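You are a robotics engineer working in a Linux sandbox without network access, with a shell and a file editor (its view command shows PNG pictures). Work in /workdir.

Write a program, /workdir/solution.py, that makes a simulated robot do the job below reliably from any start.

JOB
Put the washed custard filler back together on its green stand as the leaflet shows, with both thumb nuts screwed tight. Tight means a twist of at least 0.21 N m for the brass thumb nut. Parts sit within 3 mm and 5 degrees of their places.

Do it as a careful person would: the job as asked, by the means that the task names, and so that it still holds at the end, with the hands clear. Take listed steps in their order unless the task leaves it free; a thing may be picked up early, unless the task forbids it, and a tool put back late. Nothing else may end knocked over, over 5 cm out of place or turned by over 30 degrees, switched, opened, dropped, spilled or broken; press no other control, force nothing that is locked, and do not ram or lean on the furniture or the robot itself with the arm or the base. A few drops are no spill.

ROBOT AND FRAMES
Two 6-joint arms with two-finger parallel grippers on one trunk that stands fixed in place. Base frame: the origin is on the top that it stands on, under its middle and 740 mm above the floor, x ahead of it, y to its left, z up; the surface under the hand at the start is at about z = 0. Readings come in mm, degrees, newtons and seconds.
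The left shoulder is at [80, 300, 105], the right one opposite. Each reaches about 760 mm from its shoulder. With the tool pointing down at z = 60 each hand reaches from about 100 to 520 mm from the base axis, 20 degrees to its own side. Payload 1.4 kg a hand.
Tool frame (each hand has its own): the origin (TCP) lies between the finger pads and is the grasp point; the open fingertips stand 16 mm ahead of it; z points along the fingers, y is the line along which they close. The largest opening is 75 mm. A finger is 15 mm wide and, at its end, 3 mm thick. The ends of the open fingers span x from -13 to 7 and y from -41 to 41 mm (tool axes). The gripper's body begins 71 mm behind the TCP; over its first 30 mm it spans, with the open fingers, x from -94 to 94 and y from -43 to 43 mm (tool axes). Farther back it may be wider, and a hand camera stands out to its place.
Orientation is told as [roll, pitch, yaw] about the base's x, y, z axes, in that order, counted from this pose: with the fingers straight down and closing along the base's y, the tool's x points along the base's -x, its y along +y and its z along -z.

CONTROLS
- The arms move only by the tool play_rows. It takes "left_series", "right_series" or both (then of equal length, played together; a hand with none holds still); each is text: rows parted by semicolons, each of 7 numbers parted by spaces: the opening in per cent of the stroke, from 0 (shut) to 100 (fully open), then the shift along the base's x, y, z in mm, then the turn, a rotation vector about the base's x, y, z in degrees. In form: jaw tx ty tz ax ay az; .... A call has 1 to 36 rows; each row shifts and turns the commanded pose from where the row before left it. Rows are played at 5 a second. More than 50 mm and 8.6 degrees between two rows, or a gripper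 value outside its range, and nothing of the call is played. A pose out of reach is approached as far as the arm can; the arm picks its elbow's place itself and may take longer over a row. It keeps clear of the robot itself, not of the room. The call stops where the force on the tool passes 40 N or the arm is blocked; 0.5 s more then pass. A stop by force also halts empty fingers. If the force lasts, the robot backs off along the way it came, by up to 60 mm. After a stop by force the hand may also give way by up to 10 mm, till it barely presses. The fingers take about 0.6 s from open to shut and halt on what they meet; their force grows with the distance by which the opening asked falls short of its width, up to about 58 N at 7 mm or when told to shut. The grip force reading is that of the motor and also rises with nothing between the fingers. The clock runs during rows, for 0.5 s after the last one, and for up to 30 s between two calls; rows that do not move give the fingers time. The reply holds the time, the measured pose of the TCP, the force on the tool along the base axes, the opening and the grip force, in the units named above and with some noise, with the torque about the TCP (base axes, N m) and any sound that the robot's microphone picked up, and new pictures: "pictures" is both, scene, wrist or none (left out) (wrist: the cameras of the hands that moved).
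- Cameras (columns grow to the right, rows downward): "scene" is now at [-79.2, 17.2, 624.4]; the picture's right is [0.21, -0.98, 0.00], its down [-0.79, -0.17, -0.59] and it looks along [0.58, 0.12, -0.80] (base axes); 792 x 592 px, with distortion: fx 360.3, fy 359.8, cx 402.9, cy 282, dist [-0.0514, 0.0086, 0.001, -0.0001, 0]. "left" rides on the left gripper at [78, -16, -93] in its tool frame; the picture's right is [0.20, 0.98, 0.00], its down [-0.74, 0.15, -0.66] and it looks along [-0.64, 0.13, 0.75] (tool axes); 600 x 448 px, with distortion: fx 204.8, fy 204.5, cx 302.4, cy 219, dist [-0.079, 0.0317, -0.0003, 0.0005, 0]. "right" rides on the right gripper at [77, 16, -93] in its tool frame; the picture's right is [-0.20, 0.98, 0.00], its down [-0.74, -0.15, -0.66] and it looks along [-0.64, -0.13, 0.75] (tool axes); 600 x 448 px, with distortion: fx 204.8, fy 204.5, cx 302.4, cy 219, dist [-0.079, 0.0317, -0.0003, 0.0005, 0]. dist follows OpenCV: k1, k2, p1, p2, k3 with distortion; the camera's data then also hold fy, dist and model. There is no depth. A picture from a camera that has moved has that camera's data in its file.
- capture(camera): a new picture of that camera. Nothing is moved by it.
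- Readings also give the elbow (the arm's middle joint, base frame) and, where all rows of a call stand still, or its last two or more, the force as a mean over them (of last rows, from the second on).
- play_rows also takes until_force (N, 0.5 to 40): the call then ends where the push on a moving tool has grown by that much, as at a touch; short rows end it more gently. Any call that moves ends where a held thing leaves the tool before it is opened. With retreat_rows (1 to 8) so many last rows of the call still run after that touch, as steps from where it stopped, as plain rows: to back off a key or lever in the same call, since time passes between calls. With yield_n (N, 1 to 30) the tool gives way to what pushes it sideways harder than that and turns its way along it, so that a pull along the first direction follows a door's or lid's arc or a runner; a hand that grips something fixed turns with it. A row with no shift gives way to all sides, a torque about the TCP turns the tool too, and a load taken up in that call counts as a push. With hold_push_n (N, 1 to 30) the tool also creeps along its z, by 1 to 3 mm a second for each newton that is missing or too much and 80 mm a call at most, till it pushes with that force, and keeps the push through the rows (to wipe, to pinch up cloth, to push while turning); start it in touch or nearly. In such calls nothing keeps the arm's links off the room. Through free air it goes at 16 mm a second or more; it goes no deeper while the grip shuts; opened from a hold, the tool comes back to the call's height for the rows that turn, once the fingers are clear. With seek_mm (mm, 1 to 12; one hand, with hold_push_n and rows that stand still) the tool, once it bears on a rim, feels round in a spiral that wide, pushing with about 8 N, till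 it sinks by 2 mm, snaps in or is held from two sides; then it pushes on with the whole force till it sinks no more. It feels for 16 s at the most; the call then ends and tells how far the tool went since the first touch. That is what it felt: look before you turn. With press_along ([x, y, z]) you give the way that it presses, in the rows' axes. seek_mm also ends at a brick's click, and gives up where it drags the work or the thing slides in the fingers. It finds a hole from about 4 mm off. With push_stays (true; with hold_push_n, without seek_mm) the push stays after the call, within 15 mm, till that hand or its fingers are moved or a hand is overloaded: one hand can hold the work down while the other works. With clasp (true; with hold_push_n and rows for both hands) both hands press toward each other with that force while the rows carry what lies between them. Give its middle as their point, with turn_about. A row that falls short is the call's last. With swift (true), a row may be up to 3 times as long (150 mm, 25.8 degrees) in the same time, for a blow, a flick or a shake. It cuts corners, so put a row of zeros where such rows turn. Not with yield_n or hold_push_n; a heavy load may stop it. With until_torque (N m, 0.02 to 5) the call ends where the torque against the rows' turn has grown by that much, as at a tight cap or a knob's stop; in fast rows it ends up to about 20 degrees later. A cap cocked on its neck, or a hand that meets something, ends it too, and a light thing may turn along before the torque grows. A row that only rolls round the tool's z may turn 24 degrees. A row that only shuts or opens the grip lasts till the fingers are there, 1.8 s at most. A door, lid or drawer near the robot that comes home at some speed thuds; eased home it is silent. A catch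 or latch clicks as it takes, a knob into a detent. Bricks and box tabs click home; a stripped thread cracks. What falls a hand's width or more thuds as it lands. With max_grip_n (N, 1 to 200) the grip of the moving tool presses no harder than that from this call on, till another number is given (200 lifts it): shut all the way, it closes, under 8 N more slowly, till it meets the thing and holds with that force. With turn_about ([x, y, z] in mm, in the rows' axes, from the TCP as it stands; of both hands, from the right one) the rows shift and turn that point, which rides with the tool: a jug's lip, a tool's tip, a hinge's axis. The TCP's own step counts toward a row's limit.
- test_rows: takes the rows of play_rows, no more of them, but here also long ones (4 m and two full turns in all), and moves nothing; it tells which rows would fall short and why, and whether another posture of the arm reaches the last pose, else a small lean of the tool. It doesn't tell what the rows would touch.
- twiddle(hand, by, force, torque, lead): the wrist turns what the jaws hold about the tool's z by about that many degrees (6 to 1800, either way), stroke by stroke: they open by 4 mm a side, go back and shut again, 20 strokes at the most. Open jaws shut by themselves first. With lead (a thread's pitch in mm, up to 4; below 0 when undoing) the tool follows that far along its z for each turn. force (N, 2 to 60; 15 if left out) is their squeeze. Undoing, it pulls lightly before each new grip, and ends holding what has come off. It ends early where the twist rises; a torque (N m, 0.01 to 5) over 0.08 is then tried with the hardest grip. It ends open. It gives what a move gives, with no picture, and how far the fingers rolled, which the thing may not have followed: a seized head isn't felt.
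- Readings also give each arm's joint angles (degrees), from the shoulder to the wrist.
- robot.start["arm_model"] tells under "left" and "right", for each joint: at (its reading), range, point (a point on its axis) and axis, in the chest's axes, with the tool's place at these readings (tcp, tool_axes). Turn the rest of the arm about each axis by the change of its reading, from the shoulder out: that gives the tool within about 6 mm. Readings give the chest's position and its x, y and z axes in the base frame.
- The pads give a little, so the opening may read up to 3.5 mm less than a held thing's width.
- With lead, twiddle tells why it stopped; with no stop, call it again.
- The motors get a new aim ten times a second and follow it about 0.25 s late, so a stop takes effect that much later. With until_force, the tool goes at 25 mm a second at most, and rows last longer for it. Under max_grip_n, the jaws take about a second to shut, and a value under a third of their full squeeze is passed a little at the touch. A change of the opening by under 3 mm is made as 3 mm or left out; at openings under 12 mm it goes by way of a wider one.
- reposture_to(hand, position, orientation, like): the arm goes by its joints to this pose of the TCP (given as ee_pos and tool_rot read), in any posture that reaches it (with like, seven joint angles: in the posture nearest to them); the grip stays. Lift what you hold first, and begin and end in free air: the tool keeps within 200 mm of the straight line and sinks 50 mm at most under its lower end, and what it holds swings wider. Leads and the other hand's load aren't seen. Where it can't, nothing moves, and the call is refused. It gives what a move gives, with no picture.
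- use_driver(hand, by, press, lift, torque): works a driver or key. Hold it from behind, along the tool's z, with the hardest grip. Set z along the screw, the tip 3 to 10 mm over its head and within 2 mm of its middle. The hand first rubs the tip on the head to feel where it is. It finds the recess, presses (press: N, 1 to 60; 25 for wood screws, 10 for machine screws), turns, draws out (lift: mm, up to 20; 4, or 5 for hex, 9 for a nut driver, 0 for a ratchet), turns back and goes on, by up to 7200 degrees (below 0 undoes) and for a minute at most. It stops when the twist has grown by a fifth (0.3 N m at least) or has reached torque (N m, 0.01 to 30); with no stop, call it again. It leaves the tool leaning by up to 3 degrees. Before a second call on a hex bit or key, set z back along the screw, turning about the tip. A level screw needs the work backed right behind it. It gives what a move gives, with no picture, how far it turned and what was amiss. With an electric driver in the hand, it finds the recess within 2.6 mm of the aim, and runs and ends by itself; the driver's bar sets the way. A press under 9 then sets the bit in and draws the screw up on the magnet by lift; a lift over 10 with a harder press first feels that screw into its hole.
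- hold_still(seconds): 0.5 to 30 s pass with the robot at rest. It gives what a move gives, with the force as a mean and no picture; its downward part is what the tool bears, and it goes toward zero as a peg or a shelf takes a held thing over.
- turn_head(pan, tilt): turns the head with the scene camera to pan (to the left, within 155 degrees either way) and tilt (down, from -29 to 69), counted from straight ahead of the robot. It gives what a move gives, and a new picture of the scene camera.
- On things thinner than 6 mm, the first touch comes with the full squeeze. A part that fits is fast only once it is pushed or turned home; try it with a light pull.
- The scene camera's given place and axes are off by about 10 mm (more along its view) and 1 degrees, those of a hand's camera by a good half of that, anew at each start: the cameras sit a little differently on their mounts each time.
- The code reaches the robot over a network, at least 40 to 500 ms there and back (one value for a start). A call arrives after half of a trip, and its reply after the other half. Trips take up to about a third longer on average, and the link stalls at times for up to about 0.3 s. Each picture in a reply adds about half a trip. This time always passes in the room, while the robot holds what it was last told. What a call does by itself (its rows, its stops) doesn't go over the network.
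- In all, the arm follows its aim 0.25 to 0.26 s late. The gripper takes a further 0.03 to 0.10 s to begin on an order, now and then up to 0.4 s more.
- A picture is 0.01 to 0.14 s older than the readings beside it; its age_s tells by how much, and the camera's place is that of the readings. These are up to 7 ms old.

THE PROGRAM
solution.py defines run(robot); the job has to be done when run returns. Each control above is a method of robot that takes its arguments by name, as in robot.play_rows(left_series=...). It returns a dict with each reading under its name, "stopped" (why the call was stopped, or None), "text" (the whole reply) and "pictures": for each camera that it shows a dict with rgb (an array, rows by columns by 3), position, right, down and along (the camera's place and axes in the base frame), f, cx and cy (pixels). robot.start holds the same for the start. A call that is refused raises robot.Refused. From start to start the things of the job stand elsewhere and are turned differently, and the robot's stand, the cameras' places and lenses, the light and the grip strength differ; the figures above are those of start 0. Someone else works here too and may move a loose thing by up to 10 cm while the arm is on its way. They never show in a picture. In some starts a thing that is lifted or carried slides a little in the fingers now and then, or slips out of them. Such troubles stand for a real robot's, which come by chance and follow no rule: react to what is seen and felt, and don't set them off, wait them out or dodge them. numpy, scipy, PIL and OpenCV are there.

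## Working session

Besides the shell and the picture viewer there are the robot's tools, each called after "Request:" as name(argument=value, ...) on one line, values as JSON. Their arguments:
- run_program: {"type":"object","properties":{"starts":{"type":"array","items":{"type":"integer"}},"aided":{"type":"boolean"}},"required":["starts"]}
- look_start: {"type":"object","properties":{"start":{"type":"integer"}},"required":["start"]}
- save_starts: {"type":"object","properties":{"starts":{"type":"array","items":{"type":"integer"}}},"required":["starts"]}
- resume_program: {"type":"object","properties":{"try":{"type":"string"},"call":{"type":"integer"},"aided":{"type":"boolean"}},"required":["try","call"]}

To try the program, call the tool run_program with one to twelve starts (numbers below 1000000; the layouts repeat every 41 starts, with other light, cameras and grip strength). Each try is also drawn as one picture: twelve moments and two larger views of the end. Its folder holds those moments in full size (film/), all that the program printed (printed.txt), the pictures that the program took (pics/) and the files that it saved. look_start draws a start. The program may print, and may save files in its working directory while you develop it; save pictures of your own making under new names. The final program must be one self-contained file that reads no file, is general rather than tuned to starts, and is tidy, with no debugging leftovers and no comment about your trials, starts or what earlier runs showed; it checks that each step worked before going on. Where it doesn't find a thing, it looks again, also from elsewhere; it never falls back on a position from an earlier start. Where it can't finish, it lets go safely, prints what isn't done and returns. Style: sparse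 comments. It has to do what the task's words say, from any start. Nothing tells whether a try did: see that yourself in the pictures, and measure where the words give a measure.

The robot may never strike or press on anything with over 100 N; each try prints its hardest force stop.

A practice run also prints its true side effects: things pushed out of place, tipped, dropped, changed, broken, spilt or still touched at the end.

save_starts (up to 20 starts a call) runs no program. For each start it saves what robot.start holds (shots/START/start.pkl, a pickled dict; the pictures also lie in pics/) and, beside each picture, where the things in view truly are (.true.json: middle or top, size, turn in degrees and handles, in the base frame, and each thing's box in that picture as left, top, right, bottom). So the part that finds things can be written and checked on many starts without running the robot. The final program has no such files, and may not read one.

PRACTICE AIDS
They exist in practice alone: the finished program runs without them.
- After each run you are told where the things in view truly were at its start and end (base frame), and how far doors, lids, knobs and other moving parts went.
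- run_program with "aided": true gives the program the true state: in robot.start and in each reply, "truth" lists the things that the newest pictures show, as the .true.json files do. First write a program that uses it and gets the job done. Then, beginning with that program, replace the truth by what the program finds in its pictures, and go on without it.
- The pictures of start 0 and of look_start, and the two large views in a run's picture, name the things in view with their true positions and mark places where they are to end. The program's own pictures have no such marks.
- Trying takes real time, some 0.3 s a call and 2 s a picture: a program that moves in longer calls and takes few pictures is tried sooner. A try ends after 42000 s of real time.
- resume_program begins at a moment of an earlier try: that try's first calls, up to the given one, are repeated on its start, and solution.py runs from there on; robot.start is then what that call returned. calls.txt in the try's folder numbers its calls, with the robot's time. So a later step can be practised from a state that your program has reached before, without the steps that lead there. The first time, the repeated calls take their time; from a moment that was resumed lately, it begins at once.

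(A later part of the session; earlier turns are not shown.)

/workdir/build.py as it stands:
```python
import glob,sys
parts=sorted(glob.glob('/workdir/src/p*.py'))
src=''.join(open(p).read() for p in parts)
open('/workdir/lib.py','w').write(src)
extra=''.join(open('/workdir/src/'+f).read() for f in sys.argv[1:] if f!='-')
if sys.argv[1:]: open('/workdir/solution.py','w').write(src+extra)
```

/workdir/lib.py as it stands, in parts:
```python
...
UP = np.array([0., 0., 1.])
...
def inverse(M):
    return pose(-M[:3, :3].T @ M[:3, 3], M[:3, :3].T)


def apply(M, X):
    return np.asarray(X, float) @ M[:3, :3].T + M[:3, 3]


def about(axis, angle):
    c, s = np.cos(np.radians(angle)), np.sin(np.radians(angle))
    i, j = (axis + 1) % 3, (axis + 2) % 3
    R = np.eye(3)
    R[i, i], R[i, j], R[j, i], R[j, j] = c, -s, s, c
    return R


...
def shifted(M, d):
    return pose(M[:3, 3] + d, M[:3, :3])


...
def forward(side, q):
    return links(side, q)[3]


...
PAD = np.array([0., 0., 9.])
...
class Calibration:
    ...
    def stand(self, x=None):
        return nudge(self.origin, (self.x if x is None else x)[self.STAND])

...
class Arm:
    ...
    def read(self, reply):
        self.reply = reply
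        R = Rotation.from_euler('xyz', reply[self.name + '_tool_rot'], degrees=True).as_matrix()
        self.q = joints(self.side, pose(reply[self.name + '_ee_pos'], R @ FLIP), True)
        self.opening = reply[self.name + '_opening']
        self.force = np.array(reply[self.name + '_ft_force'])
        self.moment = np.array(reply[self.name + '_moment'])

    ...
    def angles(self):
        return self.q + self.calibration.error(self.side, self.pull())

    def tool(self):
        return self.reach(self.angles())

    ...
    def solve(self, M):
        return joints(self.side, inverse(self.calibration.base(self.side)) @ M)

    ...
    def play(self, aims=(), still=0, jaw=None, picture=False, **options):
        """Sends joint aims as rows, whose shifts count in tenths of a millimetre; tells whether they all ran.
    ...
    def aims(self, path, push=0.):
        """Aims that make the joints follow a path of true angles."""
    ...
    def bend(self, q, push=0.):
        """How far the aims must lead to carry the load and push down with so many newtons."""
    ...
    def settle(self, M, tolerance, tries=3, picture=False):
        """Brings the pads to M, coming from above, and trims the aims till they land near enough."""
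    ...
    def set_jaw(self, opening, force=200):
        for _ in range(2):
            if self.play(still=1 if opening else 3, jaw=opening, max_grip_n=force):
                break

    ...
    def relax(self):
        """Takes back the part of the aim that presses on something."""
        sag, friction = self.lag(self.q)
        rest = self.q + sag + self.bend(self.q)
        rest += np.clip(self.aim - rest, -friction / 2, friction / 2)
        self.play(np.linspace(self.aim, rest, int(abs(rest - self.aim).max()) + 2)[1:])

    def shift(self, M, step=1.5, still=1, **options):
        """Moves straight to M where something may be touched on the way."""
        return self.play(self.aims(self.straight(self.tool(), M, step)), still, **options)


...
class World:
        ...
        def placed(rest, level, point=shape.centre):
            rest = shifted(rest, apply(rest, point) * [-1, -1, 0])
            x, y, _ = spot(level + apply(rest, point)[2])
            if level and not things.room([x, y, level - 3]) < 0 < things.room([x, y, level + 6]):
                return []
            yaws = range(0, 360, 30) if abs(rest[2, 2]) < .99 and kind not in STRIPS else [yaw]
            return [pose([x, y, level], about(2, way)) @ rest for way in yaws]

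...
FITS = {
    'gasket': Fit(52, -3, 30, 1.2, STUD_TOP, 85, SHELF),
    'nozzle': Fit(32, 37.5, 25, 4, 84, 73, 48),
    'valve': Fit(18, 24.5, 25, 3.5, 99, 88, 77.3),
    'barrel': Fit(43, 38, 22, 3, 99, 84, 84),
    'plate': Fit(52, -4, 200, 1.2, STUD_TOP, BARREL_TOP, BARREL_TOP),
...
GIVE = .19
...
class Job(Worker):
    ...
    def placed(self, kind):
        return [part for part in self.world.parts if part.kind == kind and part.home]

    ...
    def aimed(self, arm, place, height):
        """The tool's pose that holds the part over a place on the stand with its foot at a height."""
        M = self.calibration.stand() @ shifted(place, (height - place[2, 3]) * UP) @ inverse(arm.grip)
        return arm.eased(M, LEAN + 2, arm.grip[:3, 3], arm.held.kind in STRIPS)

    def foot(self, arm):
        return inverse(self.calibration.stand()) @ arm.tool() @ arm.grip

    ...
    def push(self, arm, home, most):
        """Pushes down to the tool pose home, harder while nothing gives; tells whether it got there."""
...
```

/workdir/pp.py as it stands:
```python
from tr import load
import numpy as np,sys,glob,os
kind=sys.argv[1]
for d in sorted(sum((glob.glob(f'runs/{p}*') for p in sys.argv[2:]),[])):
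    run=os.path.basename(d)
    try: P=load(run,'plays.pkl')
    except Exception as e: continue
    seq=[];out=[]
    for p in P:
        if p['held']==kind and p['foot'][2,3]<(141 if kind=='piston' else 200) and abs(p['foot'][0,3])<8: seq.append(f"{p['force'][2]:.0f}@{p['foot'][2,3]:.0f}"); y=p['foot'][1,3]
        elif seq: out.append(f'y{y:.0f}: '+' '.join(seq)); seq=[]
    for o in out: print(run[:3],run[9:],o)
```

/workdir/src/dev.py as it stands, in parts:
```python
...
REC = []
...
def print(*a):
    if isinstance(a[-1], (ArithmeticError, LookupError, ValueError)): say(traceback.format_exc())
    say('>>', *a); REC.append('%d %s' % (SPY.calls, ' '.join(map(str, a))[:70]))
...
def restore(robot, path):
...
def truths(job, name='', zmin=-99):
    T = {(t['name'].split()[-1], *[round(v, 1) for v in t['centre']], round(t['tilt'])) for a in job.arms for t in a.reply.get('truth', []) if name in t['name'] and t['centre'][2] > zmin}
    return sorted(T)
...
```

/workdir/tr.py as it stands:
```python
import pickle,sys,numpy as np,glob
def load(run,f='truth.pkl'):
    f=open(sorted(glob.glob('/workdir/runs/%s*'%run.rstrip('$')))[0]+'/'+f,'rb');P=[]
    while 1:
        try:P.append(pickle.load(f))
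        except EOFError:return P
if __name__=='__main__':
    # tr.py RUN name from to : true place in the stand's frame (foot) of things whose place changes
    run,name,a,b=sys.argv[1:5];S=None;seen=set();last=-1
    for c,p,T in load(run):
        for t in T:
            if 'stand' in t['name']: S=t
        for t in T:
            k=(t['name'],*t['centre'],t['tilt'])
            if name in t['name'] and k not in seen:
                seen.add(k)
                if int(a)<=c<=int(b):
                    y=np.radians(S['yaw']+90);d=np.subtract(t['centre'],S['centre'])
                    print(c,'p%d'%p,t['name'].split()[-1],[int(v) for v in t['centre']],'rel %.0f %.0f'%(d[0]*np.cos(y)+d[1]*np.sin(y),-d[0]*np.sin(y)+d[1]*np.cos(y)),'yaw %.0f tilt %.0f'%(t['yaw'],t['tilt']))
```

```bash
cd /workdir && cat > pp2.py <<'E'
from tr import load
import numpy as np,sys,glob,os
for d in sorted(sum((glob.glob(f'runs/{p}*') for p in sys.argv[1:]),[])):
    run=os.path.basename(d)
    try: P=load(run,'plays.pkl')
    except Exception as e: continue
    seq=[]
    for p in P:
        if p['held'] is None and p['force'][2]>4 and abs(p['foot'][0,3])<15 and abs(p['foot'][1,3])<95: seq.append((p['force'][2],p['foot'][2,3])); y=p['foot'][1,3]
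        else:
            if len(seq)>2: print(run[:3],run[9:],f'y{y:.0f}',' '.join(f'{a:.0f}@{b:.0f}' for a,b in seq))
            seq=[]
E
python pp2.py 071 066 062 | cut -c1-170; python pp.py piston 062 063 05 | awk '{m=0; for(i=4;i<=NF;i++){split($i,a,"@"); if(a[2]>122 && a[1]>m)m=a[1]}; if(m>=15) print}' | cut -c1-190; cat src/dev.py
```

```text
062 130 y-1 6@106 14@106 15@102 14@97 15@95 11@95 5@95
062 149 y-0 6@102 10@102 10@102 15@98 16@96 14@95 15@94 11@94 6@94
062 151 y-0 7@112 6@109 7@107 5@106 7@97 7@93 6@93
062 152 y-0 5@104 9@104 12@101 12@99 12@97 11@96 13@93 8@94
062 152 y78 4@170 6@170 9@170 14@169 14@169 19@169 23@167 22@167 5@169 6@170
062 152 y2 5@171 6@171 8@170 12@170 16@170 19@169 21@167 22@167 7@170 6@170
062 152 y-75 5@172 7@171 9@171 12@171 16@170 20@168 18@168 20@167 6@171 4@171
062 153 y0 6@109 6@109 9@101 10@94 12@94 4@93
062 154 y1 6@103 8@104 12@101 12@99 12@97 16@94 12@94
062 155 y-0 6@111 10@109 10@108 14@97 14@96 20@95 21@95 31@91 22@95 28@91 31@91 6@96
062 156 y-0 5@110 8@110 11@110 11@99 13@93 11@93 5@93
062 157 y-1 9@107 8@101 10@97 12@97 17@96 17@93 8@93 5@93
062 158 y1 6@112 10@111 12@109 12@107 12@97 14@94 11@94 5@94
066 165 y2 10@106 10@104 13@102 12@99 12@99 16@98 18@98 22@95 22@95 25@93 30@88 28@92 33@88 29@88 4@93
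066 173 y-0 7@114 10@114 12@114 14@107 16@95 15@94 6@94
066 174 y-1 11@113 12@113 14@108 12@108 14@96 20@95 15@95 18@95 25@92 17@95 24@93 26@91 24@93 28@90 27@90 6@94
066 178 y-0 10@109 9@108 8@107 15@107 16@107 21@106 22@96 18@96 27@93 21@95 31@90 25@94 34@90 25@93 32@90 27@90 5@94
066 183 y-0 6@115 7@109 5@103 7@96 12@94 10@95 11@94 5@95
066 184 y0 5@107 10@106 13@106 13@97 16@95 16@95 19@95 22@94 25@93 30@88 27@91
066 186 y-1 9@106 12@106 13@100 12@99 19@94 13@94 5@94
066 187 y-2 8@110 6@109 14@105 8@104 11@104 19@104 22@103 22@96 18@96 28@92 24@96 30@91 26@94 34@91 27@93 34@91 33@91 8@95
066 189 y-1 6@110 11@109 14@104 12@103 15@99 14@97 16@96 15@96 14@94 15@94 6@94
071 410 y0 12@114 13@114 15@112 13@112 15@102 14@101 18@96 15@96 23@95 22@95 30@90 25@93 28@89 27@90 8@94
071 412 y-1 7@112 13@112 14@108 13@108 13@94 14@94
071 413 y-0 6@114 8@113 8@111 10@111 7@102 10@93 12@93 4@93
071 418 y1 5@116 4@117 8@105 10@96 12@96
071 418 y-76 5@100 12@100 21@100 22@100 26@99 23@99 32@96 28@96 36@96 36@95 5@99
071 422 y-1 7@111 8@110 7@110 7@102 7@94 7@94 5@94
071 423 y0 8@107 15@106 15@104 15@102 14@102 16@92 14@92 5@92
071 425 y-0 6@105 7@105 12@105 14@100 14@96 16@93 14@93 6@94
071 428 y2 7@107 10@105 11@103 9@98 8@98 14@93 6@93 5@93
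071 431 y0 11@112 12@110 11@99 16@96 21@96 25@94 25@95 25@94 29@91 25@94 33@90 27@90
071 437 y1 7@116 11@116 17@115 15@115 16@100 18@95 24@95 23@94 30@91 23@95 33@91 25@93 31@91 32@91 8@94
054 17 y81: 2@140 6@140 6@140 13@139 12@139 15@138 21@136 19@136 25@135 -2@118 -2@123
054 22 y76: 4@139 6@139 9@139 13@139 17@139 18@138 22@134 23@134 27@134 8@139 5@139
055 1 y74: 2@140 6@140 10@139 12@139 13@133 16@133 16@123 16@118 19@118 21@116 21@113 20@116 5@118 -1@119
055 11 y2: 4@139 6@140 7@139 12@139 15@139 18@138 21@136 24@133 23@132 6@139 -0@139
055 23 y76: 4@139 5@140 9@139 10@139 15@139 18@137 22@136 22@132 24@132 4@139 -1@139
055 23 y1: 4@139 5@139 9@139 12@138 14@132 16@131 16@130 16@129 14@119 18@117 18@115 19@116 4@118 -0@118
055 27 y-74: 5@139 5@139 8@139 11@138 15@133 14@133 15@123 18@118 14@118 22@113 22@116 5@118 0@118
062 149 y-76: 5@138 3@138 8@139 12@137 10@135 12@133 12@133 15@128 14@126 15@124 15@123 16@120 17@118 15@118 3@118 0@118
062 153 y-6: 5@140 6@140 9@140 12@135 13@135 17@131 18@131 21@130 3@136 2@111 4@108 4@109 3@113 4@113
062 156 y0: 2@137 6@137 9@137 12@137 15@132 15@132 15@121 19@117 19@117 5@118 1@118
062 156 y-76: 4@139 6@139 10@139 13@138 16@132 16@132 14@122 18@118 21@118 22@116 3@118 0@117
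062 157 y-1: 2@141 6@139 8@139 11@138 13@136 11@133 14@132 14@132 15@130 15@127 15@126 16@124 15@123 16@120 14@120 21@115 11@117 3@118 0@118
063 133 y-0: 5@139 5@139 9@139 9@134 12@132 12@132 14@128 15@125 14@121 15@117 15@117 5@118 1@118


# ---- dev hooks
import pickle, time, os, sys
np.set_printoptions(precision=2, suppress=True, linewidth=190)
REC = []
def draw(view, items, scale=1.5):
    im = cv2.resize(np.uint8(view.image[..., ::-1].clip(0, 255)), None, fx=scale, fy=scale, interpolation=cv2.INTER_CUBIC)
    for shape, M, col in items:
        for u in (view.project(visible_edges(view, shape, M)[0]) + .5) * scale - .5:
            if 0 <= u[0] < im.shape[1] - 1 and 0 <= u[1] < im.shape[0] - 1: im[int(round(u[1])), int(round(u[0]))] = col
    return im
class Spy:
    def __init__(s, robot, calls=0): s.truth = []; s.r, s.start, s.Refused, s.calls, s.t, s.pics = robot, robot.start, robot.Refused, calls, 0, 0
    def note(s, T):
        s.truth = T
        with open('truth.pkl', 'ab') as f: pickle.dump((s.calls, s.pics, T), f)
    def __getattr__(s, name):
        if name.startswith('_'): raise AttributeError(name)
        def call(**kw):
            if time.time() - T0 > CAP or s.t > SIMCAP: raise RuntimeError('cap')
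            r = getattr(s.r, name)(**kw); s.calls += 1; s.t = r.get('time_s', s.t); s.pics += bool(r.get('pictures'))
            if r.get('truth'): s.note(r['truth'])
            if name == 'test_rows': return r
            if r.get('stopped') and 'torque' not in r['stopped'] or any('reach' in k or 'sound' in k or 'heard' in k for k in r): say('!!', name, r.get('stopped'), {k: str(v)[:100] for k, v in r.items() if 'reach' in k or 'sound' in k or 'heard' in k})
            return r
        return call
SPY = None; T0 = time.time(); CAP = 1500; SIMCAP = 1e9
import builtins, re, traceback
def say(*a):
    with open('log.txt', 'a') as f: builtins.print('[%d %.0fs p%d]' % (SPY.calls, SPY.t, SPY.pics), *a, file=f)
    if ECHO: builtins.print(*a)
ECHO = False
palm = lambda side: PALM
def print(*a):
    if isinstance(a[-1], (ArithmeticError, LookupError, ValueError)): say(traceback.format_exc())
    say('>>', *a); REC.append('%d %s' % (SPY.calls, ' '.join(map(str, a))[:70]))
def shape_key(shape):
    for k in ('STAND', 'PEDESTAL', 'FOOT', 'RAILS', 'LEAFLET', 'LINKS[0]', 'LINKS[1]', 'LINKS[2]', 'PALM', 'camera(1)', 'camera(-1)', *('SHAPES["%s"]' % k for k in SHAPES)):
        if eval(k) is shape: return k
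    return 'fingers(%d)' % round(2 * (shape.high[1] - 27))
def keep(tag, view, **more):
    d = dict(tag=tag, image=np.uint8(view.image.clip(0, 255).round()), raw=view.raw, pose=view.pose, focal=view.focal, middle=view.middle, lens=view.lens, call=SPY.calls, truth=SPY.truth, bodies=[(shape_key(s), M) for s, M in view.bodies], **more)
    d.pop('image'); os.makedirs('v', exist_ok=True); pickle.dump(d, open('v/%03d_%s.pkl' % (view.n, tag), 'wb'))
def snap(tag, view, items):
    os.makedirs('o', exist_ok=True); cv2.imwrite('o/%03d_%s.jpg' % (view.n, tag), draw(view, items), [1, 93])
_vi = View.__init__
def vi(s, picture, *a): _vi(s, picture, *a); s.raw = np.asarray(picture['rgb']); s.n = SPY.pics if SPY else 0
View.__init__ = vi
_g = World.gauge
def g(s, view):
    before = inverse(view.eye(s.calibration.x)) @ s.calibration.stand(); ok = _g(s, view); M = s.calibration.stand()
    Q = np.array(quality([view], s.reference, M)); jump = offset(view.pose @ before, M)
    if Q[2] < .18 and not ok: return ok
    if VERBOSE or not ok or length(jump[:3]) > 2.5 and getattr(s, 'ready', 0) and not view.blurred: say('gauge', ok, Q, 'jump', jump, 'stand', M[:2, 3], round(heading(M[:3, 0]), 2))
    snap('stand', view, [(s.reference, M, (0, 255, 255))]); view.maps.clear(); return ok
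World.gauge = g
_r = World.refine
def r(s, view, part, sigma, *a):
    before = part.pose; ok = _r(s, view, part, sigma, *a)
    if sigma != 6 and (VERBOSE or not ok): say('refine', part.kind, ok, np.array(quality([view], part.shape, part.pose)), 'at', part.pose[:3, 3], 'lean %.1f' % lean(part.pose), 'jump', offset(part.pose, before))
    if sigma != 6: snap(part.kind, view, [(part.shape, part.pose, (0, 255, 255))]); keep(part.kind, view, M=part.pose)
    return ok
World.refine = r
_s = Arm.settle
def st(s, M, *a, **k):
    n = SPY.calls; ok = _s(s, M, *a, **k)
    if VERBOSE: say('settle', SPY.calls - n, offset(s.tool(), M))
    return ok
Arm.settle = st
_w = World.weigh
def wg(s, view, arm):
    g0 = arm.grip; ok = _w(s, view, arm); M = view.pose @ inverse(s.calibration.mount(arm.side)) @ arm.grip; F = inverse(s.calibration.stand()) @ M
    if VERBOSE or not ok: say('weigh', arm.held.kind, ok, np.array(quality([view], arm.held.shape, M)), 'jump', offset(arm.grip, g0), 'foot', F[:3, 3], 'up', np.degrees(F[:2, 2]))
    snap('held', view, [(arm.held.shape, M, (0, 255, 255))]); keep('held_' + arm.held.kind, view, M=M, tool=M @ inverse(arm.grip), opening=arm.opening, side=arm.side); return ok
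World.weigh = wg
_se = World.seated
def se(s, view, part, seat, proud):
    r = _se(s, view, part, seat, proud); M = s.calibration.stand() @ (seat if r is None else r)
    say('   q', part.kind, r is not None, np.array(quality([view], part.shape, M)))
    snap('seat', view, [(part.shape, M, (0, 255, 255))]); keep('seat_' + part.kind, view, M=M, S=s.calibration.stand(), seat=seat); return r
World.seated = se
_p = Arm.play
def pl(s, aims=(), still=0, **k):
    ok = _p(s, aims, still, **k)
    with open('plays.pkl', 'ab') as f: pickle.dump(dict(call=SPY.calls, side=s.side, aim=s.aim, q=s.q, force=s.force, moment=s.moment, foot=inverse(s.calibration.stand()) @ s.tool() @ (s.grip if s.held else pose(PAD)), held=s.held and s.held.kind, ok=ok, still=still), f)
    if VERBOSE and (s.held or 'max_grip_n' in k):
        F = inverse(s.calibration.stand()) @ s.tool() @ s.grip if s.held else s.tool()
        say('   play', s.name[0], 'foot' if s.held else 'tool', F[:3, 3], np.degrees(F[:2, 2]).round(1), 'yaw %.1f' % heading(F[:3, 0]), 'pull', s.pull().round(1), 'F', s.force, 'op', s.opening, s.reply[s.name + '_grasp_force'])
    return ok
Arm.play = pl
_pm = plan_move
def plan_move(world, part, places, rise, arms=None, skip=()):
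    t = time.process_time(); r = _pm(world, part, places, rise, arms, skip)
    if VERBOSE and arms: say('plan', part.kind, part.pose[:2, 3].round(), 'cost %.0f' % r[0], '' if r[1] is None else (r[1].name, r[1].solve(r[2]).round(), holdinfo(part, r[2])), '%.1fs' % (time.process_time() - t))
    return r
def holdinfo(part, T):
    H = inverse(part.pose) @ T; t = np.degrees(np.arctan2(-H[2, 0], -H[2, 2]))
    return '%.0f' % t + ('/%.0f' % apply(H, PAD)[1] if part.kind in STRIPS else '') + 'f' * bool(abs(H[2, 1]) > .7)
VERBOSE = True
def inventory(w): say('parts', [(p.kind, *p.pose[:3, 3].round().astype(int).tolist(), round(float(p.match), 1)) for p in w.parts], 'missing', w.missing(), list(w.fixtures))
def checkpoint(job, tag):
    w = job.world
    d = dict(clamped=job.clamped, calls=SPY.calls, pics=SPY.pics, cal=job.calibration.__dict__, has=w.has_stand, bound=w.bound, start=job.robot.start,
             parts=[{k: (v.name if k == 'arm' and v else v) for k, v in p.__dict__.items() if k != 'shape'} for p in w.parts], fixtures={k: v[1] for k, v in w.fixtures.items()},
             arms=[{k: v for k, v in a.__dict__.items() if k not in ('robot', 'calibration', 'held', 'reply')} for a in job.arms])
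    pickle.dump(d, open('ck_%s.pkl' % tag, 'wb')); say('checkpoint', tag)
def restore(robot, path):
    global SPY
    d = pickle.load(open(path, 'rb')); SPY = Spy(robot, d['calls']); SPY.pics = d['pics']; SPY.start = d['start']; job = Job(SPY); w = job.world
    job.calibration.__dict__.update(d['cal']); w.has_stand, w.bound = d['has'], d['bound']; w.fixtures = {k: (dict(rails=RAILS, leaflet=LEAFLET)[k], M) for k, M in d['fixtures'].items()}
    for a, e in zip(job.arms, d['arms']): a.sent = forward(a.side, e['aim']); a.__dict__.update(e); a.reply = {}
    for e in d['parts']:
        p = Part(e['kind'], e['pose']); p.__dict__.update(e); w.parts.append(p)
        if p.arm: p.arm = [a for a in job.arms if a.name == p.arm][0]; p.arm.held = p
    job.clamped = d.get('clamped', False); w.ready = 1
    return job
def fresh(robot):
    global SPY
    SPY = Spy(robot); return Job(SPY)
def truths(job, name='', zmin=-99):
    T = {(t['name'].split()[-1], *[round(v, 1) for v in t['centre']], round(t['tilt'])) for a in job.arms for t in a.reply.get('truth', []) if name in t['name'] and t['centre'][2] > zmin}
    return sorted(T)
def logged(cls, name, show=lambda a, r: r):
    f = getattr(cls, name)
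    def w(*a, **k):
        r = f(*a, **k); say(name, show(a, r)); return r
    setattr(cls, name, w)
logged(Job, 'on_seat', lambda a, r: (a[2].kind, float(a[3][1, 3]), r if r is None else round(float(r), 1)))
logged(Job, 'push'); logged(Screwer, 'run_down', lambda a, r: (r, a[0].arm.name, a[0].sweep, a[0].tilt, a[0].nut.seat[2, 3].round(2))); logged(Screwer, 'tighten', lambda a, r: round(r))
logged(Job, 'pick', lambda a, r: (a[1].kind, r.name, a[1].origin[:3, 3].round().tolist(), holdinfo(Part(a[1].kind, r.grip), pose()) + 'C' * a[1].cornered))
logged(Job, 'put_down')
logged(Job, 'enter', lambda a, r: (a[1].held.kind, r is not None and offset(r, a[2])[[0, 1, 5]].round(1))); logged(Job, 'lower', lambda a, r: a[0].foot(a[1])[:3, 3].round(1))
_fo = Arm.follow
def fo(s, path, *a, **k):
    u = s.unsure; ok = _fo(s, path, *a, **k)
    with open('follow.pkl', 'ab') as f: pickle.dump(dict(call=SPY.calls, side=s.side, miss=offset(s.tool(), s.reach(path[-1])), dq=s.angles() - path[-1], q=s.q, pull=s.pull(), n=len(path), held=s.held and s.held.kind, ok=ok, unsure=u, room=s.room(path[-1])), f)
    return ok
Arm.follow = fo
_ad = World.adopt
def ad(s, part):
    if getattr(s, 'ready', 0): say('adopt', part.kind, part.middle().round(), 'lean %.0f match %.2f' % (lean(part.pose), part.match))
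    _ad(s, part)
World.adopt = ad
_sc = World.scan
def sc(s, view):
    m = s.missing(); t = time.process_time(); _sc(s, view)
    if m:
        say('scan', 'head' if view.blurred else 'hand', m, '->', s.missing(), '%.1fs' % (time.process_time() - t))
        snap('scan', s.prepare(view, s.parts), [(p.shape, p.pose, (0, 0, 255) if p.doubted else (0, 255, 255)) for p in s.parts]); keep('scan', view, blurred=view.blurred)
    view.maps.clear()
World.scan = sc
_su = Worker.survey
def su(s):
    if not getattr(s.world, 'ready', 0): _su(s); inventory(s.world); checkpoint(s, 'ready'); s.world.ready = 1
Worker.survey = su
_fi = Job.fill
ONLY = None
def fi(s, kind):
    if ONLY and kind not in ONLY: return
    if s.free(kind) or kind == 'nut' and not s.clamped: _fi(s, kind); checkpoint(s, kind)
    if kind == UNTIL: raise Trouble('until')
Job.fill = fi
UNTIL = None
_run, _Job = run, Job
def whole(job):
    global Job
    Job = lambda robot: job
    try: _run(SPY)
    except Exception: say(traceback.format_exc()); REC.append(traceback.format_exc()[-120:])
    builtins.print(' | '.join(REC)[-500:], 'cpu %.0f wall %.0f rss %d' % (time.process_time(), time.time() - T0, __import__('resource').getrusage(0).ru_maxrss / 1000))
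logged(Worker, 'back_off'); logged(World, 'doubt', lambda a, r: (a[1].kind, a[1].middle().round().tolist(), sys._getframe(2).f_code.co_name))
logged(Job, 'relay', lambda a, r: (a[1].kind, r, a[1].middle().round().tolist(), round(lean(a[1].pose))))
# practice drops: DROPS = {kind: share of the way to the stand}
DROPS = {}
_ar = Job.arrive
def ar(s, arm, seat):
    kind = arm.held.kind
    if kind in DROPS:
        share = DROPS.pop(kind); q = arm.solve(s.aimed(arm, seat, max(FITS[kind].entry + 14, 124)))
        try: path = arm.swing(Planner(s.world, arm).route(q))
        except Trouble: return _ar(s, arm, seat)
        path = path[:max(int(share * len(path)), 1)]; s.move(arm, path); say('DROP', kind, apply(arm.tool() @ arm.grip, arm.held.shape.centre).round())
        arm.set_jaw(FITS[kind].width + 14); raise Lost('dropped')
    return _ar(s, arm, seat)
Job.arrive = ar
def practice(job, chance=.7):
    g = np.random.default_rng(int(job.robot.start['pictures']['scene']['rgb'].sum()) + SEED)
    for kind in STEPS:
        if g.random() < chance * (.5 if kind in ('gasket', 'plate') else 1): DROPS[kind] = g.uniform(.1, .85)
    job.clamped = True
SEED = 0
START = int((re.findall(r'start(\d+)', os.getcwd()) or [0])[0])
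logged(Worker, 'examine', lambda a, r: (a[1].kind, a[1].middle().round().tolist(), round(lean(a[1].pose)), round(float(a[1].match), 1))); logged(Job, 'shove', lambda a, r: (r, a[1].kind, a[1].middle().round().tolist())); logged(Job, 'let_go')
```

```bash
cd /workdir && cat > src/x1.py <<'E'

MODE = 'B'
def push2(self, arm, home, most, fine=2, sway=0):
    force = 4
    left = arm.tool()[2, 3] - home[2, 3]
    while force <= most and abs(arm.bend(arm.angles(), force)).max() < 21:
        path = arm.solve(np.array([shifted(home, max(left - ahead, 0) * UP) for ahead in (2, 3, 4)]))
        ok = arm.play(arm.aims(path, [force - 2, force - 1, force]), 1)
        REC.append('%d:%.0f@%.1f' % (force, arm.force[2], self.foot(arm)[2, 3]))
        if not ok:
            REC.append(str(arm.reply['stopped'])[50:90]); break
        before, left = left, arm.tool()[2, 3] - home[2, 3] + GIVE * max(force - 10, 0)
        if left > before - 1:
            if left < (1.2 if force > 8 else 0):
                return True
            force += 4 if force < 12 else fine
    return False
def run(robot):
    global VERBOSE
    VERBOSE = False
    job = restore(robot, '/workdir/runs/071_start422/ck_piston.pkl'); arm = job.arms[0]
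    P = []
    with open('/workdir/runs/071_start422/plays.pkl', 'rb') as f:
        while True:
            try: P.append(pickle.load(f))
            except EOFError: break
    p = [p for p in P if p['call'] == 570][0]
    arm.read(robot.start); arm.aim = p['aim']; arm.sent = forward(1, arm.aim); arm.jaw = 0
    REC.append(str((arm.q - p['q']).round(2)))
    part = [q for q in job.placed('piston') if abs(q.seat[1, 3]) < 1][0]
    arm.held = part; arm.grip = inverse(arm.tool()) @ job.calibration.stand() @ p['foot']
    home = job.aimed(arm, part.seat, FITS['piston'].seat)
    if MODE == 'B': push2(job, arm, home, 32, 2)
    if MODE == 'A': push2(job, arm, home, 32, 4)
    if MODE == 'C':
        arm.set_jaw(0, 22); push2(job, arm, home, 32, 4)
    arm.relax(); REC.append('%.1f' % job.foot(arm)[2, 3])
    builtins.print(' '.join(REC), truths(job, 'piston'))
E
python build.py dev.py x1.py && python lint.py | head -1; sed -n 568,572p runs/071_start422/calls.txt | cut -c1-120
```

```text
unused globals set()
568 1407.8 s play_rows
569 1411.9 s play_rows
570 1413.0 s play_rows
571 1414.5 s play_rows
572 1416.1 s play_rows
```

Request:
resume_program(try="071_start422", call=570, aided=true)

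```text
start 422: the program crashed; ended at 1413 s after 0 calls; force stops 0; side effects: filler piston0 is still touched; picture: runs/072_start422/film.png
truly, at the start (base frame, mm): custard filler stand middle [349.0, 192.0, 84.0], turned -94.0 degrees; white nozzle middle [239.0, 449.0, 26.0], turned -95.0 degrees; white nozzle middle [191.0, 308.0, 26.0], turned 146.0 degrees; white nozzle middle [183.0, 113.0, 26.0], turned 99.0 degrees; blue gasket middle [305.0, -110.0, 18.0], turned -90.0 degrees; red valve middle [295.0, 570.0, 42.0], turned -90.0 degrees; red valve middle [295.0, 500.0, 42.0], turned -90.0 degrees; red valve middle [295.0, 430.0, 42.0], turned -90.0 degrees; amber barrel middle [86.0, 520.0, 31.0], turned 71.0 degrees; amber barrel middle [401.0, 436.0, 31.0], turned -168.0 degrees; amber barrel middle [556.0, 459.0, 31.0], turned -97.0 degrees; clamp plate middle [395.0, -110.0, 19.0], turned -90.0 degrees; wooden push bar middle [536.0, -156.0, 17.0], turned -55.0 degrees; black piston middle [239.0, 234.0, 44.0], turned 54.0 degrees; black piston middle [452.0, 69.0, 44.0], turned 6.0 degrees; black piston middle [545.0, 283.0, 44.0], turned 39.0 degrees
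truly, at the end (base frame, mm): custard filler stand middle [349.0, 192.0, 84.0], turned -94.0 degrees; white nozzle middle [353.0, 267.0, 74.0], turned -161.0 degrees; white nozzle middle [343.0, 116.0, 73.0], turned 166.0 degrees; blue gasket middle [349.0, 191.0, 82.0], turned -94.0 degrees; red valve middle [349.0, 191.0, 95.0], turned -139.0 degrees; red valve middle [353.0, 267.0, 95.0], turned -138.0 degrees; red valve middle [344.0, 115.0, 94.0], turned -138.0 degrees; amber barrel middle [348.0, 191.0, 115.0], turned -37.0 degrees; amber barrel middle [353.0, 267.0, 115.0], turned 145.0 degrees; amber barrel middle [343.0, 116.0, 115.0], turned -160.0 degrees; clamp plate middle [349.0, 191.0, 149.0], turned -94.0 degrees; wooden push bar middle [536.0, -156.0, 17.0], turned -55.0 degrees; black piston middle [348.0, 191.0, 184.0], turned 21.0 degrees; black piston middle [353.0, 267.0, 162.0], turned -27.0 degrees; black piston middle [343.0, 117.0, 163.0], turned 7.0 degrees; brass thumb nut middle [341.0, 70.0, 160.0], turned -104.0 degrees
Traceback (most recent call last):
  File "solution.py", line 2806, in run
    if MODE == 'B': push2(job, arm, home, 32, 2)
                    ~~~~~^^^^^^^^^^^^^^^^^^^^^^^
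  File "solution.py", line 2781, in push2
    ok = arm.play(arm.aims(path, [force - 2, force - 1, force]), 1)
  File "solution.py", line 2664, in pl
    ok = _p(s, aims, still, **k)
  File "solution.py", line 823, in play
    self.read(self.robot.play_rows(**{self.name + '_series': ';'.join(series)}, **options,
              ~~~~~~~~~~~~~~~~~~~~^^^^^^^^^^^^^^^^^^^^^^^^^^^^^^^^^^^^^^^^^^^^^^^^^^^^^^^^
  File "solution.py", line 2600, in call
    if time.time() - T0 > CAP or s.t > SIMCAP: raise RuntimeError('cap')
                                               ^^^^^^^^^^^^^^^^^^^^^^^^^
RuntimeError: cap
```

Request:
resume_program(try="071_start422", call=570, aided=true)

```text
start 422: the program ran to its end; ended at 1430 s after 11 calls; force stops 0; side effects: filler piston0 is still touched; picture: runs/073_start422/film.png
truly, at the start (base frame, mm): custard filler stand middle [349.0, 192.0, 84.0], turned -94.0 degrees; white nozzle middle [239.0, 449.0, 26.0], turned -95.0 degrees; white nozzle middle [191.0, 308.0, 26.0], turned 146.0 degrees; white nozzle middle [183.0, 113.0, 26.0], turned 99.0 degrees; blue gasket middle [305.0, -110.0, 18.0], turned -90.0 degrees; red valve middle [295.0, 570.0, 42.0], turned -90.0 degrees; red valve middle [295.0, 500.0, 42.0], turned -90.0 degrees; red valve middle [295.0, 430.0, 42.0], turned -90.0 degrees; amber barrel middle [86.0, 520.0, 31.0], turned 71.0 degrees; amber barrel middle [401.0, 436.0, 31.0], turned -168.0 degrees; amber barrel middle [556.0, 459.0, 31.0], turned -97.0 degrees; clamp plate middle [395.0, -110.0, 19.0], turned -90.0 degrees; wooden push bar middle [536.0, -156.0, 17.0], turned -55.0 degrees; black piston middle [239.0, 234.0, 44.0], turned 54.0 degrees; black piston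 middle [452.0, 69.0, 44.0], turned 6.0 degrees; black piston middle [545.0, 283.0, 44.0], turned 39.0 degrees
truly, at the end (base frame, mm): custard filler stand middle [349.0, 192.0, 84.0], turned -94.0 degrees; blue gasket middle [349.0, 191.0, 82.0], turned -94.0 degrees; amber barrel middle [348.0, 191.0, 115.0], turned -37.0 degrees; amber barrel middle [353.0, 267.0, 115.0], turned 145.0 degrees; amber barrel middle [343.0, 116.0, 115.0], turned -160.0 degrees; clamp plate middle [349.0, 192.0, 149.0], turned -94.0 degrees; wooden push bar middle [536.0, -156.0, 17.0], turned -55.0 degrees; black piston middle [347.0, 192.0, 163.0], turned 24.0 degrees; black piston middle [353.0, 267.0, 162.0], turned -27.0 degrees; black piston middle [343.0, 117.0, 163.0], turned 7.0 degrees; brass thumb nut middle [341.0, 70.0, 160.0], turned -104.0 degrees; brass thumb nut middle [356.0, 313.0, 160.0], turned -60.0 degrees; leaflet middle [689.0, 200.0, 133.0], turned -90.0 degrees
[ 0.01 -0.03  0.08 -0.04  0.    0.01] 4:6@138.5 8:10@138.4 12:13@138.1 14:14@137.8 16:17@137.7 18:17@137.2 20:20@136.9 22:20@134.8 22:13@116.4 22:18@116.0 118.0 [('piston', 343.0, 117.0, 163.0, 0), ('piston', 347.0, 192.0, 163.0, 1), ('piston', 353.0, 267.0, 162.0, 0)]
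```

```bash
cd /workdir && python - <<'E'
s=open('src/x1.py').read()
s=s.replace("MODE = 'B'\n","MODE = 'A'\n")
s=s.replace("REC.append('%d:%.0f@%.1f' % (force, arm.force[2], self.foot(arm)[2, 3]))","REC.append('%d:%.0f@%.1f%s' % (force, arm.force[2], self.foot(arm)[2, 3], [t[1:] for t in truths(self, 'piston') if abs(t[2] - 191) < 20]))")
s=s.replace("ok = arm.play(arm.aims(path, [force - 2, force - 1, force]), 1)","ok = arm.play(arm.aims(path, [force - 2, force - 1, force]), 1, picture=True)")
open('src/x1.py','w').write(s)
E
python build.py dev.py x1.py && python lint.py | head -1
```

```text
unused globals set()
```

Request:
resume_program(try="071_start422", call=570, aided=true)

```text
start 422: the program ran to its end; ended at 1428 s after 10 calls; force stops 1, the hardest at 192 N; side effects: filler piston0 is still touched; picture: runs/074_start422/film.png
truly, at the start (base frame, mm): custard filler stand middle [349.0, 192.0, 84.0], turned -94.0 degrees; white nozzle middle [239.0, 449.0, 26.0], turned -95.0 degrees; white nozzle middle [191.0, 308.0, 26.0], turned 146.0 degrees; white nozzle middle [183.0, 113.0, 26.0], turned 99.0 degrees; blue gasket middle [305.0, -110.0, 18.0], turned -90.0 degrees; red valve middle [295.0, 570.0, 42.0], turned -90.0 degrees; red valve middle [295.0, 500.0, 42.0], turned -90.0 degrees; red valve middle [295.0, 430.0, 42.0], turned -90.0 degrees; amber barrel middle [86.0, 520.0, 31.0], turned 71.0 degrees; amber barrel middle [401.0, 436.0, 31.0], turned -168.0 degrees; amber barrel middle [556.0, 459.0, 31.0], turned -97.0 degrees; clamp plate middle [395.0, -110.0, 19.0], turned -90.0 degrees; wooden push bar middle [536.0, -156.0, 17.0], turned -55.0 degrees; black piston middle [239.0, 234.0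, 44.0], turned 54.0 degrees; black piston middle [452.0, 69.0, 44.0], turned 6.0 degrees; black piston middle [545.0, 283.0, 44.0], turned 39.0 degrees
truly, at the end (base frame, mm): custard filler stand middle [349.0, 192.0, 84.0], turned -94.0 degrees; blue gasket middle [349.0, 191.0, 82.0], turned -94.0 degrees; amber barrel middle [348.0, 191.0, 115.0], turned -37.0 degrees; amber barrel middle [353.0, 267.0, 115.0], turned 145.0 degrees; amber barrel middle [343.0, 116.0, 115.0], turned -160.0 degrees; clamp plate middle [349.0, 192.0, 149.0], turned -94.0 degrees; wooden push bar middle [536.0, -156.0, 17.0], turned -55.0 degrees; black piston middle [348.0, 191.0, 162.0], turned 25.0 degrees; black piston middle [353.0, 267.0, 162.0], turned -27.0 degrees; black piston middle [343.0, 117.0, 163.0], turned 7.0 degrees; brass thumb nut middle [341.0, 70.0, 160.0], turned -104.0 degrees; brass thumb nut middle [356.0, 313.0, 160.0], turned -60.0 degrees; leaflet middle [689.0, 200.0, 133.0], turned -90.0 degrees
[ 0.01 -0.03  0.08 -0.04  0.    0.01] 4:6@138.5[(348.0, 192.0, 184.0, 1)] 8:10@138.4[(348.0, 192.0, 184.0, 1)] 12:13@138.0[(348.0, 192.0, 184.0, 1)] 16:15@137.7[(348.0, 192.0, 184.0, 1)] 20:19@136.7[(348.0, 192.0, 184.0, 1)] 24:22@133.8[(348.0, 192.0, 183.0, 1)] 24:22@132.0[(348.0, 192.0, 183.0, 1)] 24:22@131.6[(348.0, 192.0, 183.0, 1)] 28:4@116.9[(348.0, 191.0, 162.0, 0)] l passed its limit at 192 N (the reading 117.0 [('piston', 343.0, 117.0, 163.0, 0), ('piston', 348.0, 191.0, 162.0, 0), ('piston', 353.0, 267.0, 162.0, 0)]
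```

```bash
cd /workdir && python - <<'E'
s=open('src/x1.py').read()
s=s.replace("MODE = 'A'\n","""MODE = 'D'
def tell(job, arm, tag):
    T = [t for t in arm.reply.get('truth', []) if 'piston' in t['name'] and abs(t['centre'][1] - 191) < 20][:1]
    REC.append('%s:%.0f@%s%s%s\\n' % (tag, arm.force[2], job.foot(arm)[:3, 3].round(1), [t['centre'] + [t['tilt']] for t in T], str(arm.reply['stopped'])[50:90]))
def sway(job, arm, home, force, r):
    left = arm.tool()[2, 3] - home[2, 3]
    tools = [shifted(home, max(left - 3, 0) * UP + r * min(1, 3 * t, 3 - 3 * t) * about(2, 720 * t)[0]) for t in np.linspace(0, 1, 25)[1:]]
    arm.play(arm.aims(arm.solve(np.array(tools)), force), 1, picture=True); tell(job, arm, 'sway%d/%d' % (force, r))
def plain(job, arm, home, force):
    left = arm.tool()[2, 3] - home[2, 3]
    path = arm.solve(np.array([shifted(home, max(left - ahead, 0) * UP) for ahead in (2, 3, 4)]))
    arm.play(arm.aims(path, [force - 2, force - 1, force]), 1, picture=True); tell(job, arm, 'push%d' % force)
""")
s=s.replace("    arm.relax(); REC","""    if MODE == 'D':
        plain(job, arm, home, 4); sway(job, arm, home, 3, 2.5); sway(job, arm, home, 3, 5)
        for force in 6, 9, 12, 15, 18:
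            if job.foot(arm)[2, 3] < 120: break
            plain(job, arm, home, force); sway(job, arm, home, force, 5)
    arm.relax(); REC""")
open('src/x1.py','w').write(s)
E
python build.py dev.py x1.py && python lint.py | head -1; grep -n "'piston'" src/p2_shapes.py | cut -c1-220; grep -n -A3 "'piston': " src/p2_shapes.py | head -12
```

```text
unused globals set()
139:    'piston': lathe(PISTON_HEAD + [(8, 42.5), (8, 69.5), (4.2, 69.5), (4.2, 84), (2.2, 87)],
139:    'piston': lathe(PISTON_HEAD + [(8, 42.5), (8, 69.5), (4.2, 69.5), (4.2, 84), (2.2, 87)],
140-                    [(14, 0), (16, 13), (21, 33.4), (21, 42.5), (8, 42.5), (8, 69.5)],
141-                    colour='black', painted=lathe(PISTON_HEAD)),
142-    'rack': strip(55.5, 100, 46, [], 'beech'),
```

Request:
resume_program(try="071_start422", call=570, aided=true)

```text
start 422: the program ran to its end; ended at 1443 s after 8 calls; force stops 0; side effects: filler piston0 is still touched; picture: runs/075_start422/film.png
truly, at the start (base frame, mm): custard filler stand middle [349.0, 192.0, 84.0], turned -94.0 degrees; white nozzle middle [239.0, 449.0, 26.0], turned -95.0 degrees; white nozzle middle [191.0, 308.0, 26.0], turned 146.0 degrees; white nozzle middle [183.0, 113.0, 26.0], turned 99.0 degrees; blue gasket middle [305.0, -110.0, 18.0], turned -90.0 degrees; red valve middle [295.0, 570.0, 42.0], turned -90.0 degrees; red valve middle [295.0, 500.0, 42.0], turned -90.0 degrees; red valve middle [295.0, 430.0, 42.0], turned -90.0 degrees; amber barrel middle [86.0, 520.0, 31.0], turned 71.0 degrees; amber barrel middle [401.0, 436.0, 31.0], turned -168.0 degrees; amber barrel middle [556.0, 459.0, 31.0], turned -97.0 degrees; clamp plate middle [395.0, -110.0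, 19.0], turned -90.0 degrees; wooden push bar middle [536.0, -156.0, 17.0], turned -55.0 degrees; black piston middle [239.0, 234.0, 44.0], turned 54.0 degrees; black piston middle [452.0, 69.0, 44.0], turned 6.0 degrees; black piston middle [545.0, 283.0, 44.0], turned 39.0 degrees
truly, at the end (base frame, mm): custard filler stand middle [349.0, 192.0, 84.0], turned -94.0 degrees; blue gasket middle [349.0, 191.0, 82.0], turned -94.0 degrees; amber barrel middle [348.0, 191.0, 115.0], turned -37.0 degrees; amber barrel middle [353.0, 267.0, 115.0], turned 145.0 degrees; amber barrel middle [343.0, 116.0, 115.0], turned -160.0 degrees; clamp plate middle [349.0, 191.0, 149.0], turned -94.0 degrees; wooden push bar middle [536.0, -156.0, 17.0], turned -55.0 degrees; black piston middle [350.0, 191.0, 164.0], turned 23.0 degrees; black piston middle [353.0, 267.0, 162.0], turned -27.0 degrees; black piston middle [343.0, 117.0, 163.0], turned 7.0 degrees; brass thumb nut middle [341.0, 70.0, 160.0], turned -104.0 degrees; brass thumb nut middle [356.0, 313.0, 160.0], turned -60.0 degrees; leaflet middle [689.0, 200.0, 133.0], turned -90.0 degrees
[ 0.01 -0.03  0.08 -0.04  0.    0.01] push4:6@[ -0.3   1.  138.5][[348.0, 192.0, 184.0, 1]]
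 sway3/2:6@[ -0.4   0.6 138.6][[348.0, 192.0, 184.0, 1]]
 sway3/5:5@[ -0.    1.1 138.7][[348.0, 192.0, 184.0, 1]]
 push6:7@[  0.    0.8 138.6][[348.0, 192.0, 184.0, 1]]
 sway6/5:7@[ -0.    1.5 138. ][[348.0, 192.0, 184.0, 1]]
 push9:11@[  0.1   1.5 138.3][[348.0, 192.0, 184.0, 1]]
 sway9/5:1@[  0.7   1.1 118.9][[350.0, 191.0, 164.0, 3]]
 119.2 [('piston', 343.0, 117.0, 163.0, 0), ('piston', 350.0, 191.0, 164.0, 3), ('piston', 353.0, 267.0, 162.0, 0)]
```

```bash
cd /workdir && python - <<'E'
s=open('src/x1.py').read()
s=s.replace("MODE = 'D'\n","MODE = 'E'\n")
s=s.replace("    arm.relax(); REC","""    if MODE == 'E':
        for force in 9, 12, 15:
            if job.foot(arm)[2, 3] < 125: break
            sway(job, arm, home, force, 5)
        job.push(arm, home, 12); arm.relax()
        for squeeze in 6, 10, 15, 20:
            arm.set_jaw(26); arm.shift(shifted(home, 14 * UP), 3); arm.set_jaw(0, squeeze); z = job.foot(arm)[2, 3]
            REC.append('squeeze %d (%.0f) %.1f:' % (squeeze, arm.reply['left_grasp_force'], z)); q = arm.angles()
            for force in 6, 10, 14, 18, 22, 26, 30:
                arm.play(arm.aims([q, q], [force - 2, force]), 1); REC.append('%.0f@%.1f' % (arm.force[2], job.foot(arm)[2, 3] - z))
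                if job.foot(arm)[2, 3] < z - 11: break
            arm.relax(); arm.play(still=1); REC.append('-> %.1f\\n' % (job.foot(arm)[2, 3] - z))
    arm.relax(); REC""")
open('src/x1.py','w').write(s)
E
python build.py dev.py x1.py && python lint.py | head -1
```

```text
unused globals set()
```

Request:
resume_program(try="071_start422", call=570, aided=true)

```text
start 422: the program ran to its end; ended at 1495 s after 48 calls; force stops 0; side effects: filler piston0 is still touched; picture: runs/076_start422/film.png
truly, at the start (base frame, mm): custard filler stand middle [349.0, 192.0, 84.0], turned -94.0 degrees; white nozzle middle [239.0, 449.0, 26.0], turned -95.0 degrees; white nozzle middle [191.0, 308.0, 26.0], turned 146.0 degrees; white nozzle middle [183.0, 113.0, 26.0], turned 99.0 degrees; blue gasket middle [305.0, -110.0, 18.0], turned -90.0 degrees; red valve middle [295.0, 570.0, 42.0], turned -90.0 degrees; red valve middle [295.0, 500.0, 42.0], turned -90.0 degrees; red valve middle [295.0, 430.0, 42.0], turned -90.0 degrees; amber barrel middle [86.0, 520.0, 31.0], turned 71.0 degrees; amber barrel middle [401.0, 436.0, 31.0], turned -168.0 degrees; amber barrel middle [556.0, 459.0, 31.0], turned -97.0 degrees; clamp plate middle [395.0, -110.0, 19.0], turned -90.0 degrees; wooden push bar middle [536.0, -156.0, 17.0], turned -55.0 degrees; black piston middle [239.0, 234.0, 44.0], turned 54.0 degrees; black piston middle [452.0, 69.0, 44.0], turned 6.0 degrees; black piston middle [545.0, 283.0, 44.0], turned 39.0 degrees
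truly, at the end (base frame, mm): custard filler stand middle [349.0, 192.0, 84.0], turned -94.0 degrees; blue gasket middle [349.0, 191.0, 82.0], turned -94.0 degrees; amber barrel middle [348.0, 191.0, 115.0], turned -37.0 degrees; amber barrel middle [353.0, 267.0, 115.0], turned 145.0 degrees; amber barrel middle [343.0, 116.0, 115.0], turned -160.0 degrees; clamp plate middle [349.0, 192.0, 149.0], turned -94.0 degrees; wooden push bar middle [536.0, -156.0, 17.0], turned -55.0 degrees; black piston middle [347.0, 192.0, 162.0], turned 25.0 degrees; black piston middle [353.0, 267.0, 162.0], turned -27.0 degrees; black piston middle [343.0, 117.0, 163.0], turned 7.0 degrees; brass thumb nut middle [341.0, 70.0, 160.0], turned -104.0 degrees; brass thumb nut middle [356.0, 313.0, 160.0], turned -60.0 degrees; leaflet middle [689.0, 200.0, 133.0], turned -90.0 degrees
[ 0.01 -0.03  0.08 -0.04  0.    0.01] sway9/5:8@[  0.6   1.6 138.1][[348.0, 192.0, 184.0, 1]]
 sway12/5:4@[  2.6   1.1 118.3][[349.0, 191.0, 163.0, 3]]
 squeeze 6 (6) 134.2: 1@-0.6 7@-1.9 9@-5.8 7@-16.8 -> -16.6
 squeeze 10 (9) 138.3: 2@-0.4 7@-1.5 11@-3.9 12@-9.0 11@-10.2 13@-12.0 -> -11.2
 squeeze 15 (14) 137.6: 3@-0.6 7@-1.3 10@-1.5 14@-5.1 18@-5.7 17@-12.4 -> -11.3
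 squeeze 20 (19) 134.1: 2@-0.5 7@-1.3 12@-1.4 15@-2.4 18@-2.8 19@-6.9 21@-7.4 -> -2.7
 131.5 [('piston', 343.0, 117.0, 163.0, 0), ('piston', 347.0, 192.0, 162.0, 0), ('piston', 353.0, 267.0, 162.0, 0)]
```

```bash
cd /workdir && python - <<'E'
s=open('src/x1.py').read()
s=s.replace("MODE = 'E'\n","MODE = 'F'\n")
s=s.replace("    arm.relax(); REC.append('%.1f' % job","""    if MODE == 'F':
        plain(job, arm, home, 3); arm.relax(); M = arm.tool() @ arm.grip; z = arm.tool()[2, 3]
        REC.append('pad %s' % apply(inverse(arm.grip), PAD).round(1))
        arm.set_jaw(24); arm.settle(shifted(arm.tool(), 8 * UP), .8); arm.set_jaw(0, 40); REC.append('up %.1f' % (arm.tool()[2, 3] - z))
        arm.grip = inverse(arm.tool()) @ M; home = job.aimed(arm, part.seat, FITS['piston'].seat)
        for force in 12, 20, 30, 36:
            if job.foot(arm)[2, 3] > 125: plain(job, arm, home, force)
    arm.relax(); REC.append('%.1f' % job""")
open('src/x1.py','w').write(s)
E
python build.py dev.py x1.py && python lint.py | head -1
```

```text
unused globals set()
```

Request:
resume_program(try="071_start422", call=570, aided=true)

```text
start 422: the program ran to its end; ended at 1426 s after 7 calls; force stops 0; side effects: filler piston0 is still touched; picture: runs/077_start422/film.png
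truly, at the start (base frame, mm): custard filler stand middle [349.0, 192.0, 84.0], turned -94.0 degrees; white nozzle middle [239.0, 449.0, 26.0], turned -95.0 degrees; white nozzle middle [191.0, 308.0, 26.0], turned 146.0 degrees; white nozzle middle [183.0, 113.0, 26.0], turned 99.0 degrees; blue gasket middle [305.0, -110.0, 18.0], turned -90.0 degrees; red valve middle [295.0, 570.0, 42.0], turned -90.0 degrees; red valve middle [295.0, 500.0, 42.0], turned -90.0 degrees; red valve middle [295.0, 430.0, 42.0], turned -90.0 degrees; amber barrel middle [86.0, 520.0, 31.0], turned 71.0 degrees; amber barrel middle [401.0, 436.0, 31.0], turned -168.0 degrees; amber barrel middle [556.0, 459.0, 31.0], turned -97.0 degrees; clamp plate middle [395.0, -110.0, 19.0], turned -90.0 degrees; wooden push bar middle [536.0, -156.0, 17.0], turned -55.0 degrees; black piston middle [239.0, 234.0, 44.0], turned 54.0 degrees; black piston middle [452.0, 69.0, 44.0], turned 6.0 degrees; black piston middle [545.0, 283.0, 44.0], turned 39.0 degrees
truly, at the end (base frame, mm): custard filler stand middle [349.0, 192.0, 84.0], turned -94.0 degrees; blue gasket middle [349.0, 191.0, 82.0], turned -94.0 degrees; amber barrel middle [348.0, 191.0, 115.0], turned -37.0 degrees; amber barrel middle [353.0, 267.0, 115.0], turned 145.0 degrees; amber barrel middle [343.0, 116.0, 115.0], turned -160.0 degrees; clamp plate middle [349.0, 191.0, 149.0], turned -94.0 degrees; wooden push bar middle [536.0, -156.0, 17.0], turned -55.0 degrees; black piston middle [349.0, 191.0, 163.0], turned 22.0 degrees; black piston middle [353.0, 267.0, 162.0], turned -27.0 degrees; black piston middle [343.0, 117.0, 163.0], turned 7.0 degrees; brass thumb nut middle [341.0, 70.0, 160.0], turned -104.0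 degrees; brass thumb nut middle [356.0, 313.0, 160.0], turned -60.0 degrees; leaflet middle [689.0, 200.0, 133.0], turned -90.0 degrees
[ 0.01 -0.03  0.08 -0.04  0.    0.01] push3:6@[ -0.4   0.9 138.6][[348.0, 192.0, 184.0, 1]]
 pad [ 0.3  0.6 54.1] up 9.4 push12:4@[  3.1   1.5 117.8][[349.0, 191.0, 163.0, 2]]
 118.1 [('piston', 343.0, 117.0, 163.0, 0), ('piston', 349.0, 191.0, 163.0, 2), ('piston', 353.0, 267.0, 162.0, 0)]
```

```bash
cd /workdir && python - <<'E'
s=open('src/x1.py').read()
s=s.replace("""        for force in 12, 20, 30, 36:
            if job.foot(arm)[2, 3] > 125: plain(job, arm, home, force)
""","""        arm.play(arm.aims([arm.angles()], 32), 1, swift=True, picture=True); tell(job, arm, 'step')
""")
open('src/x1.py','w').write(s)
E
python build.py dev.py x1.py && python lint.py | head -1
```

```text
unused globals set()
```

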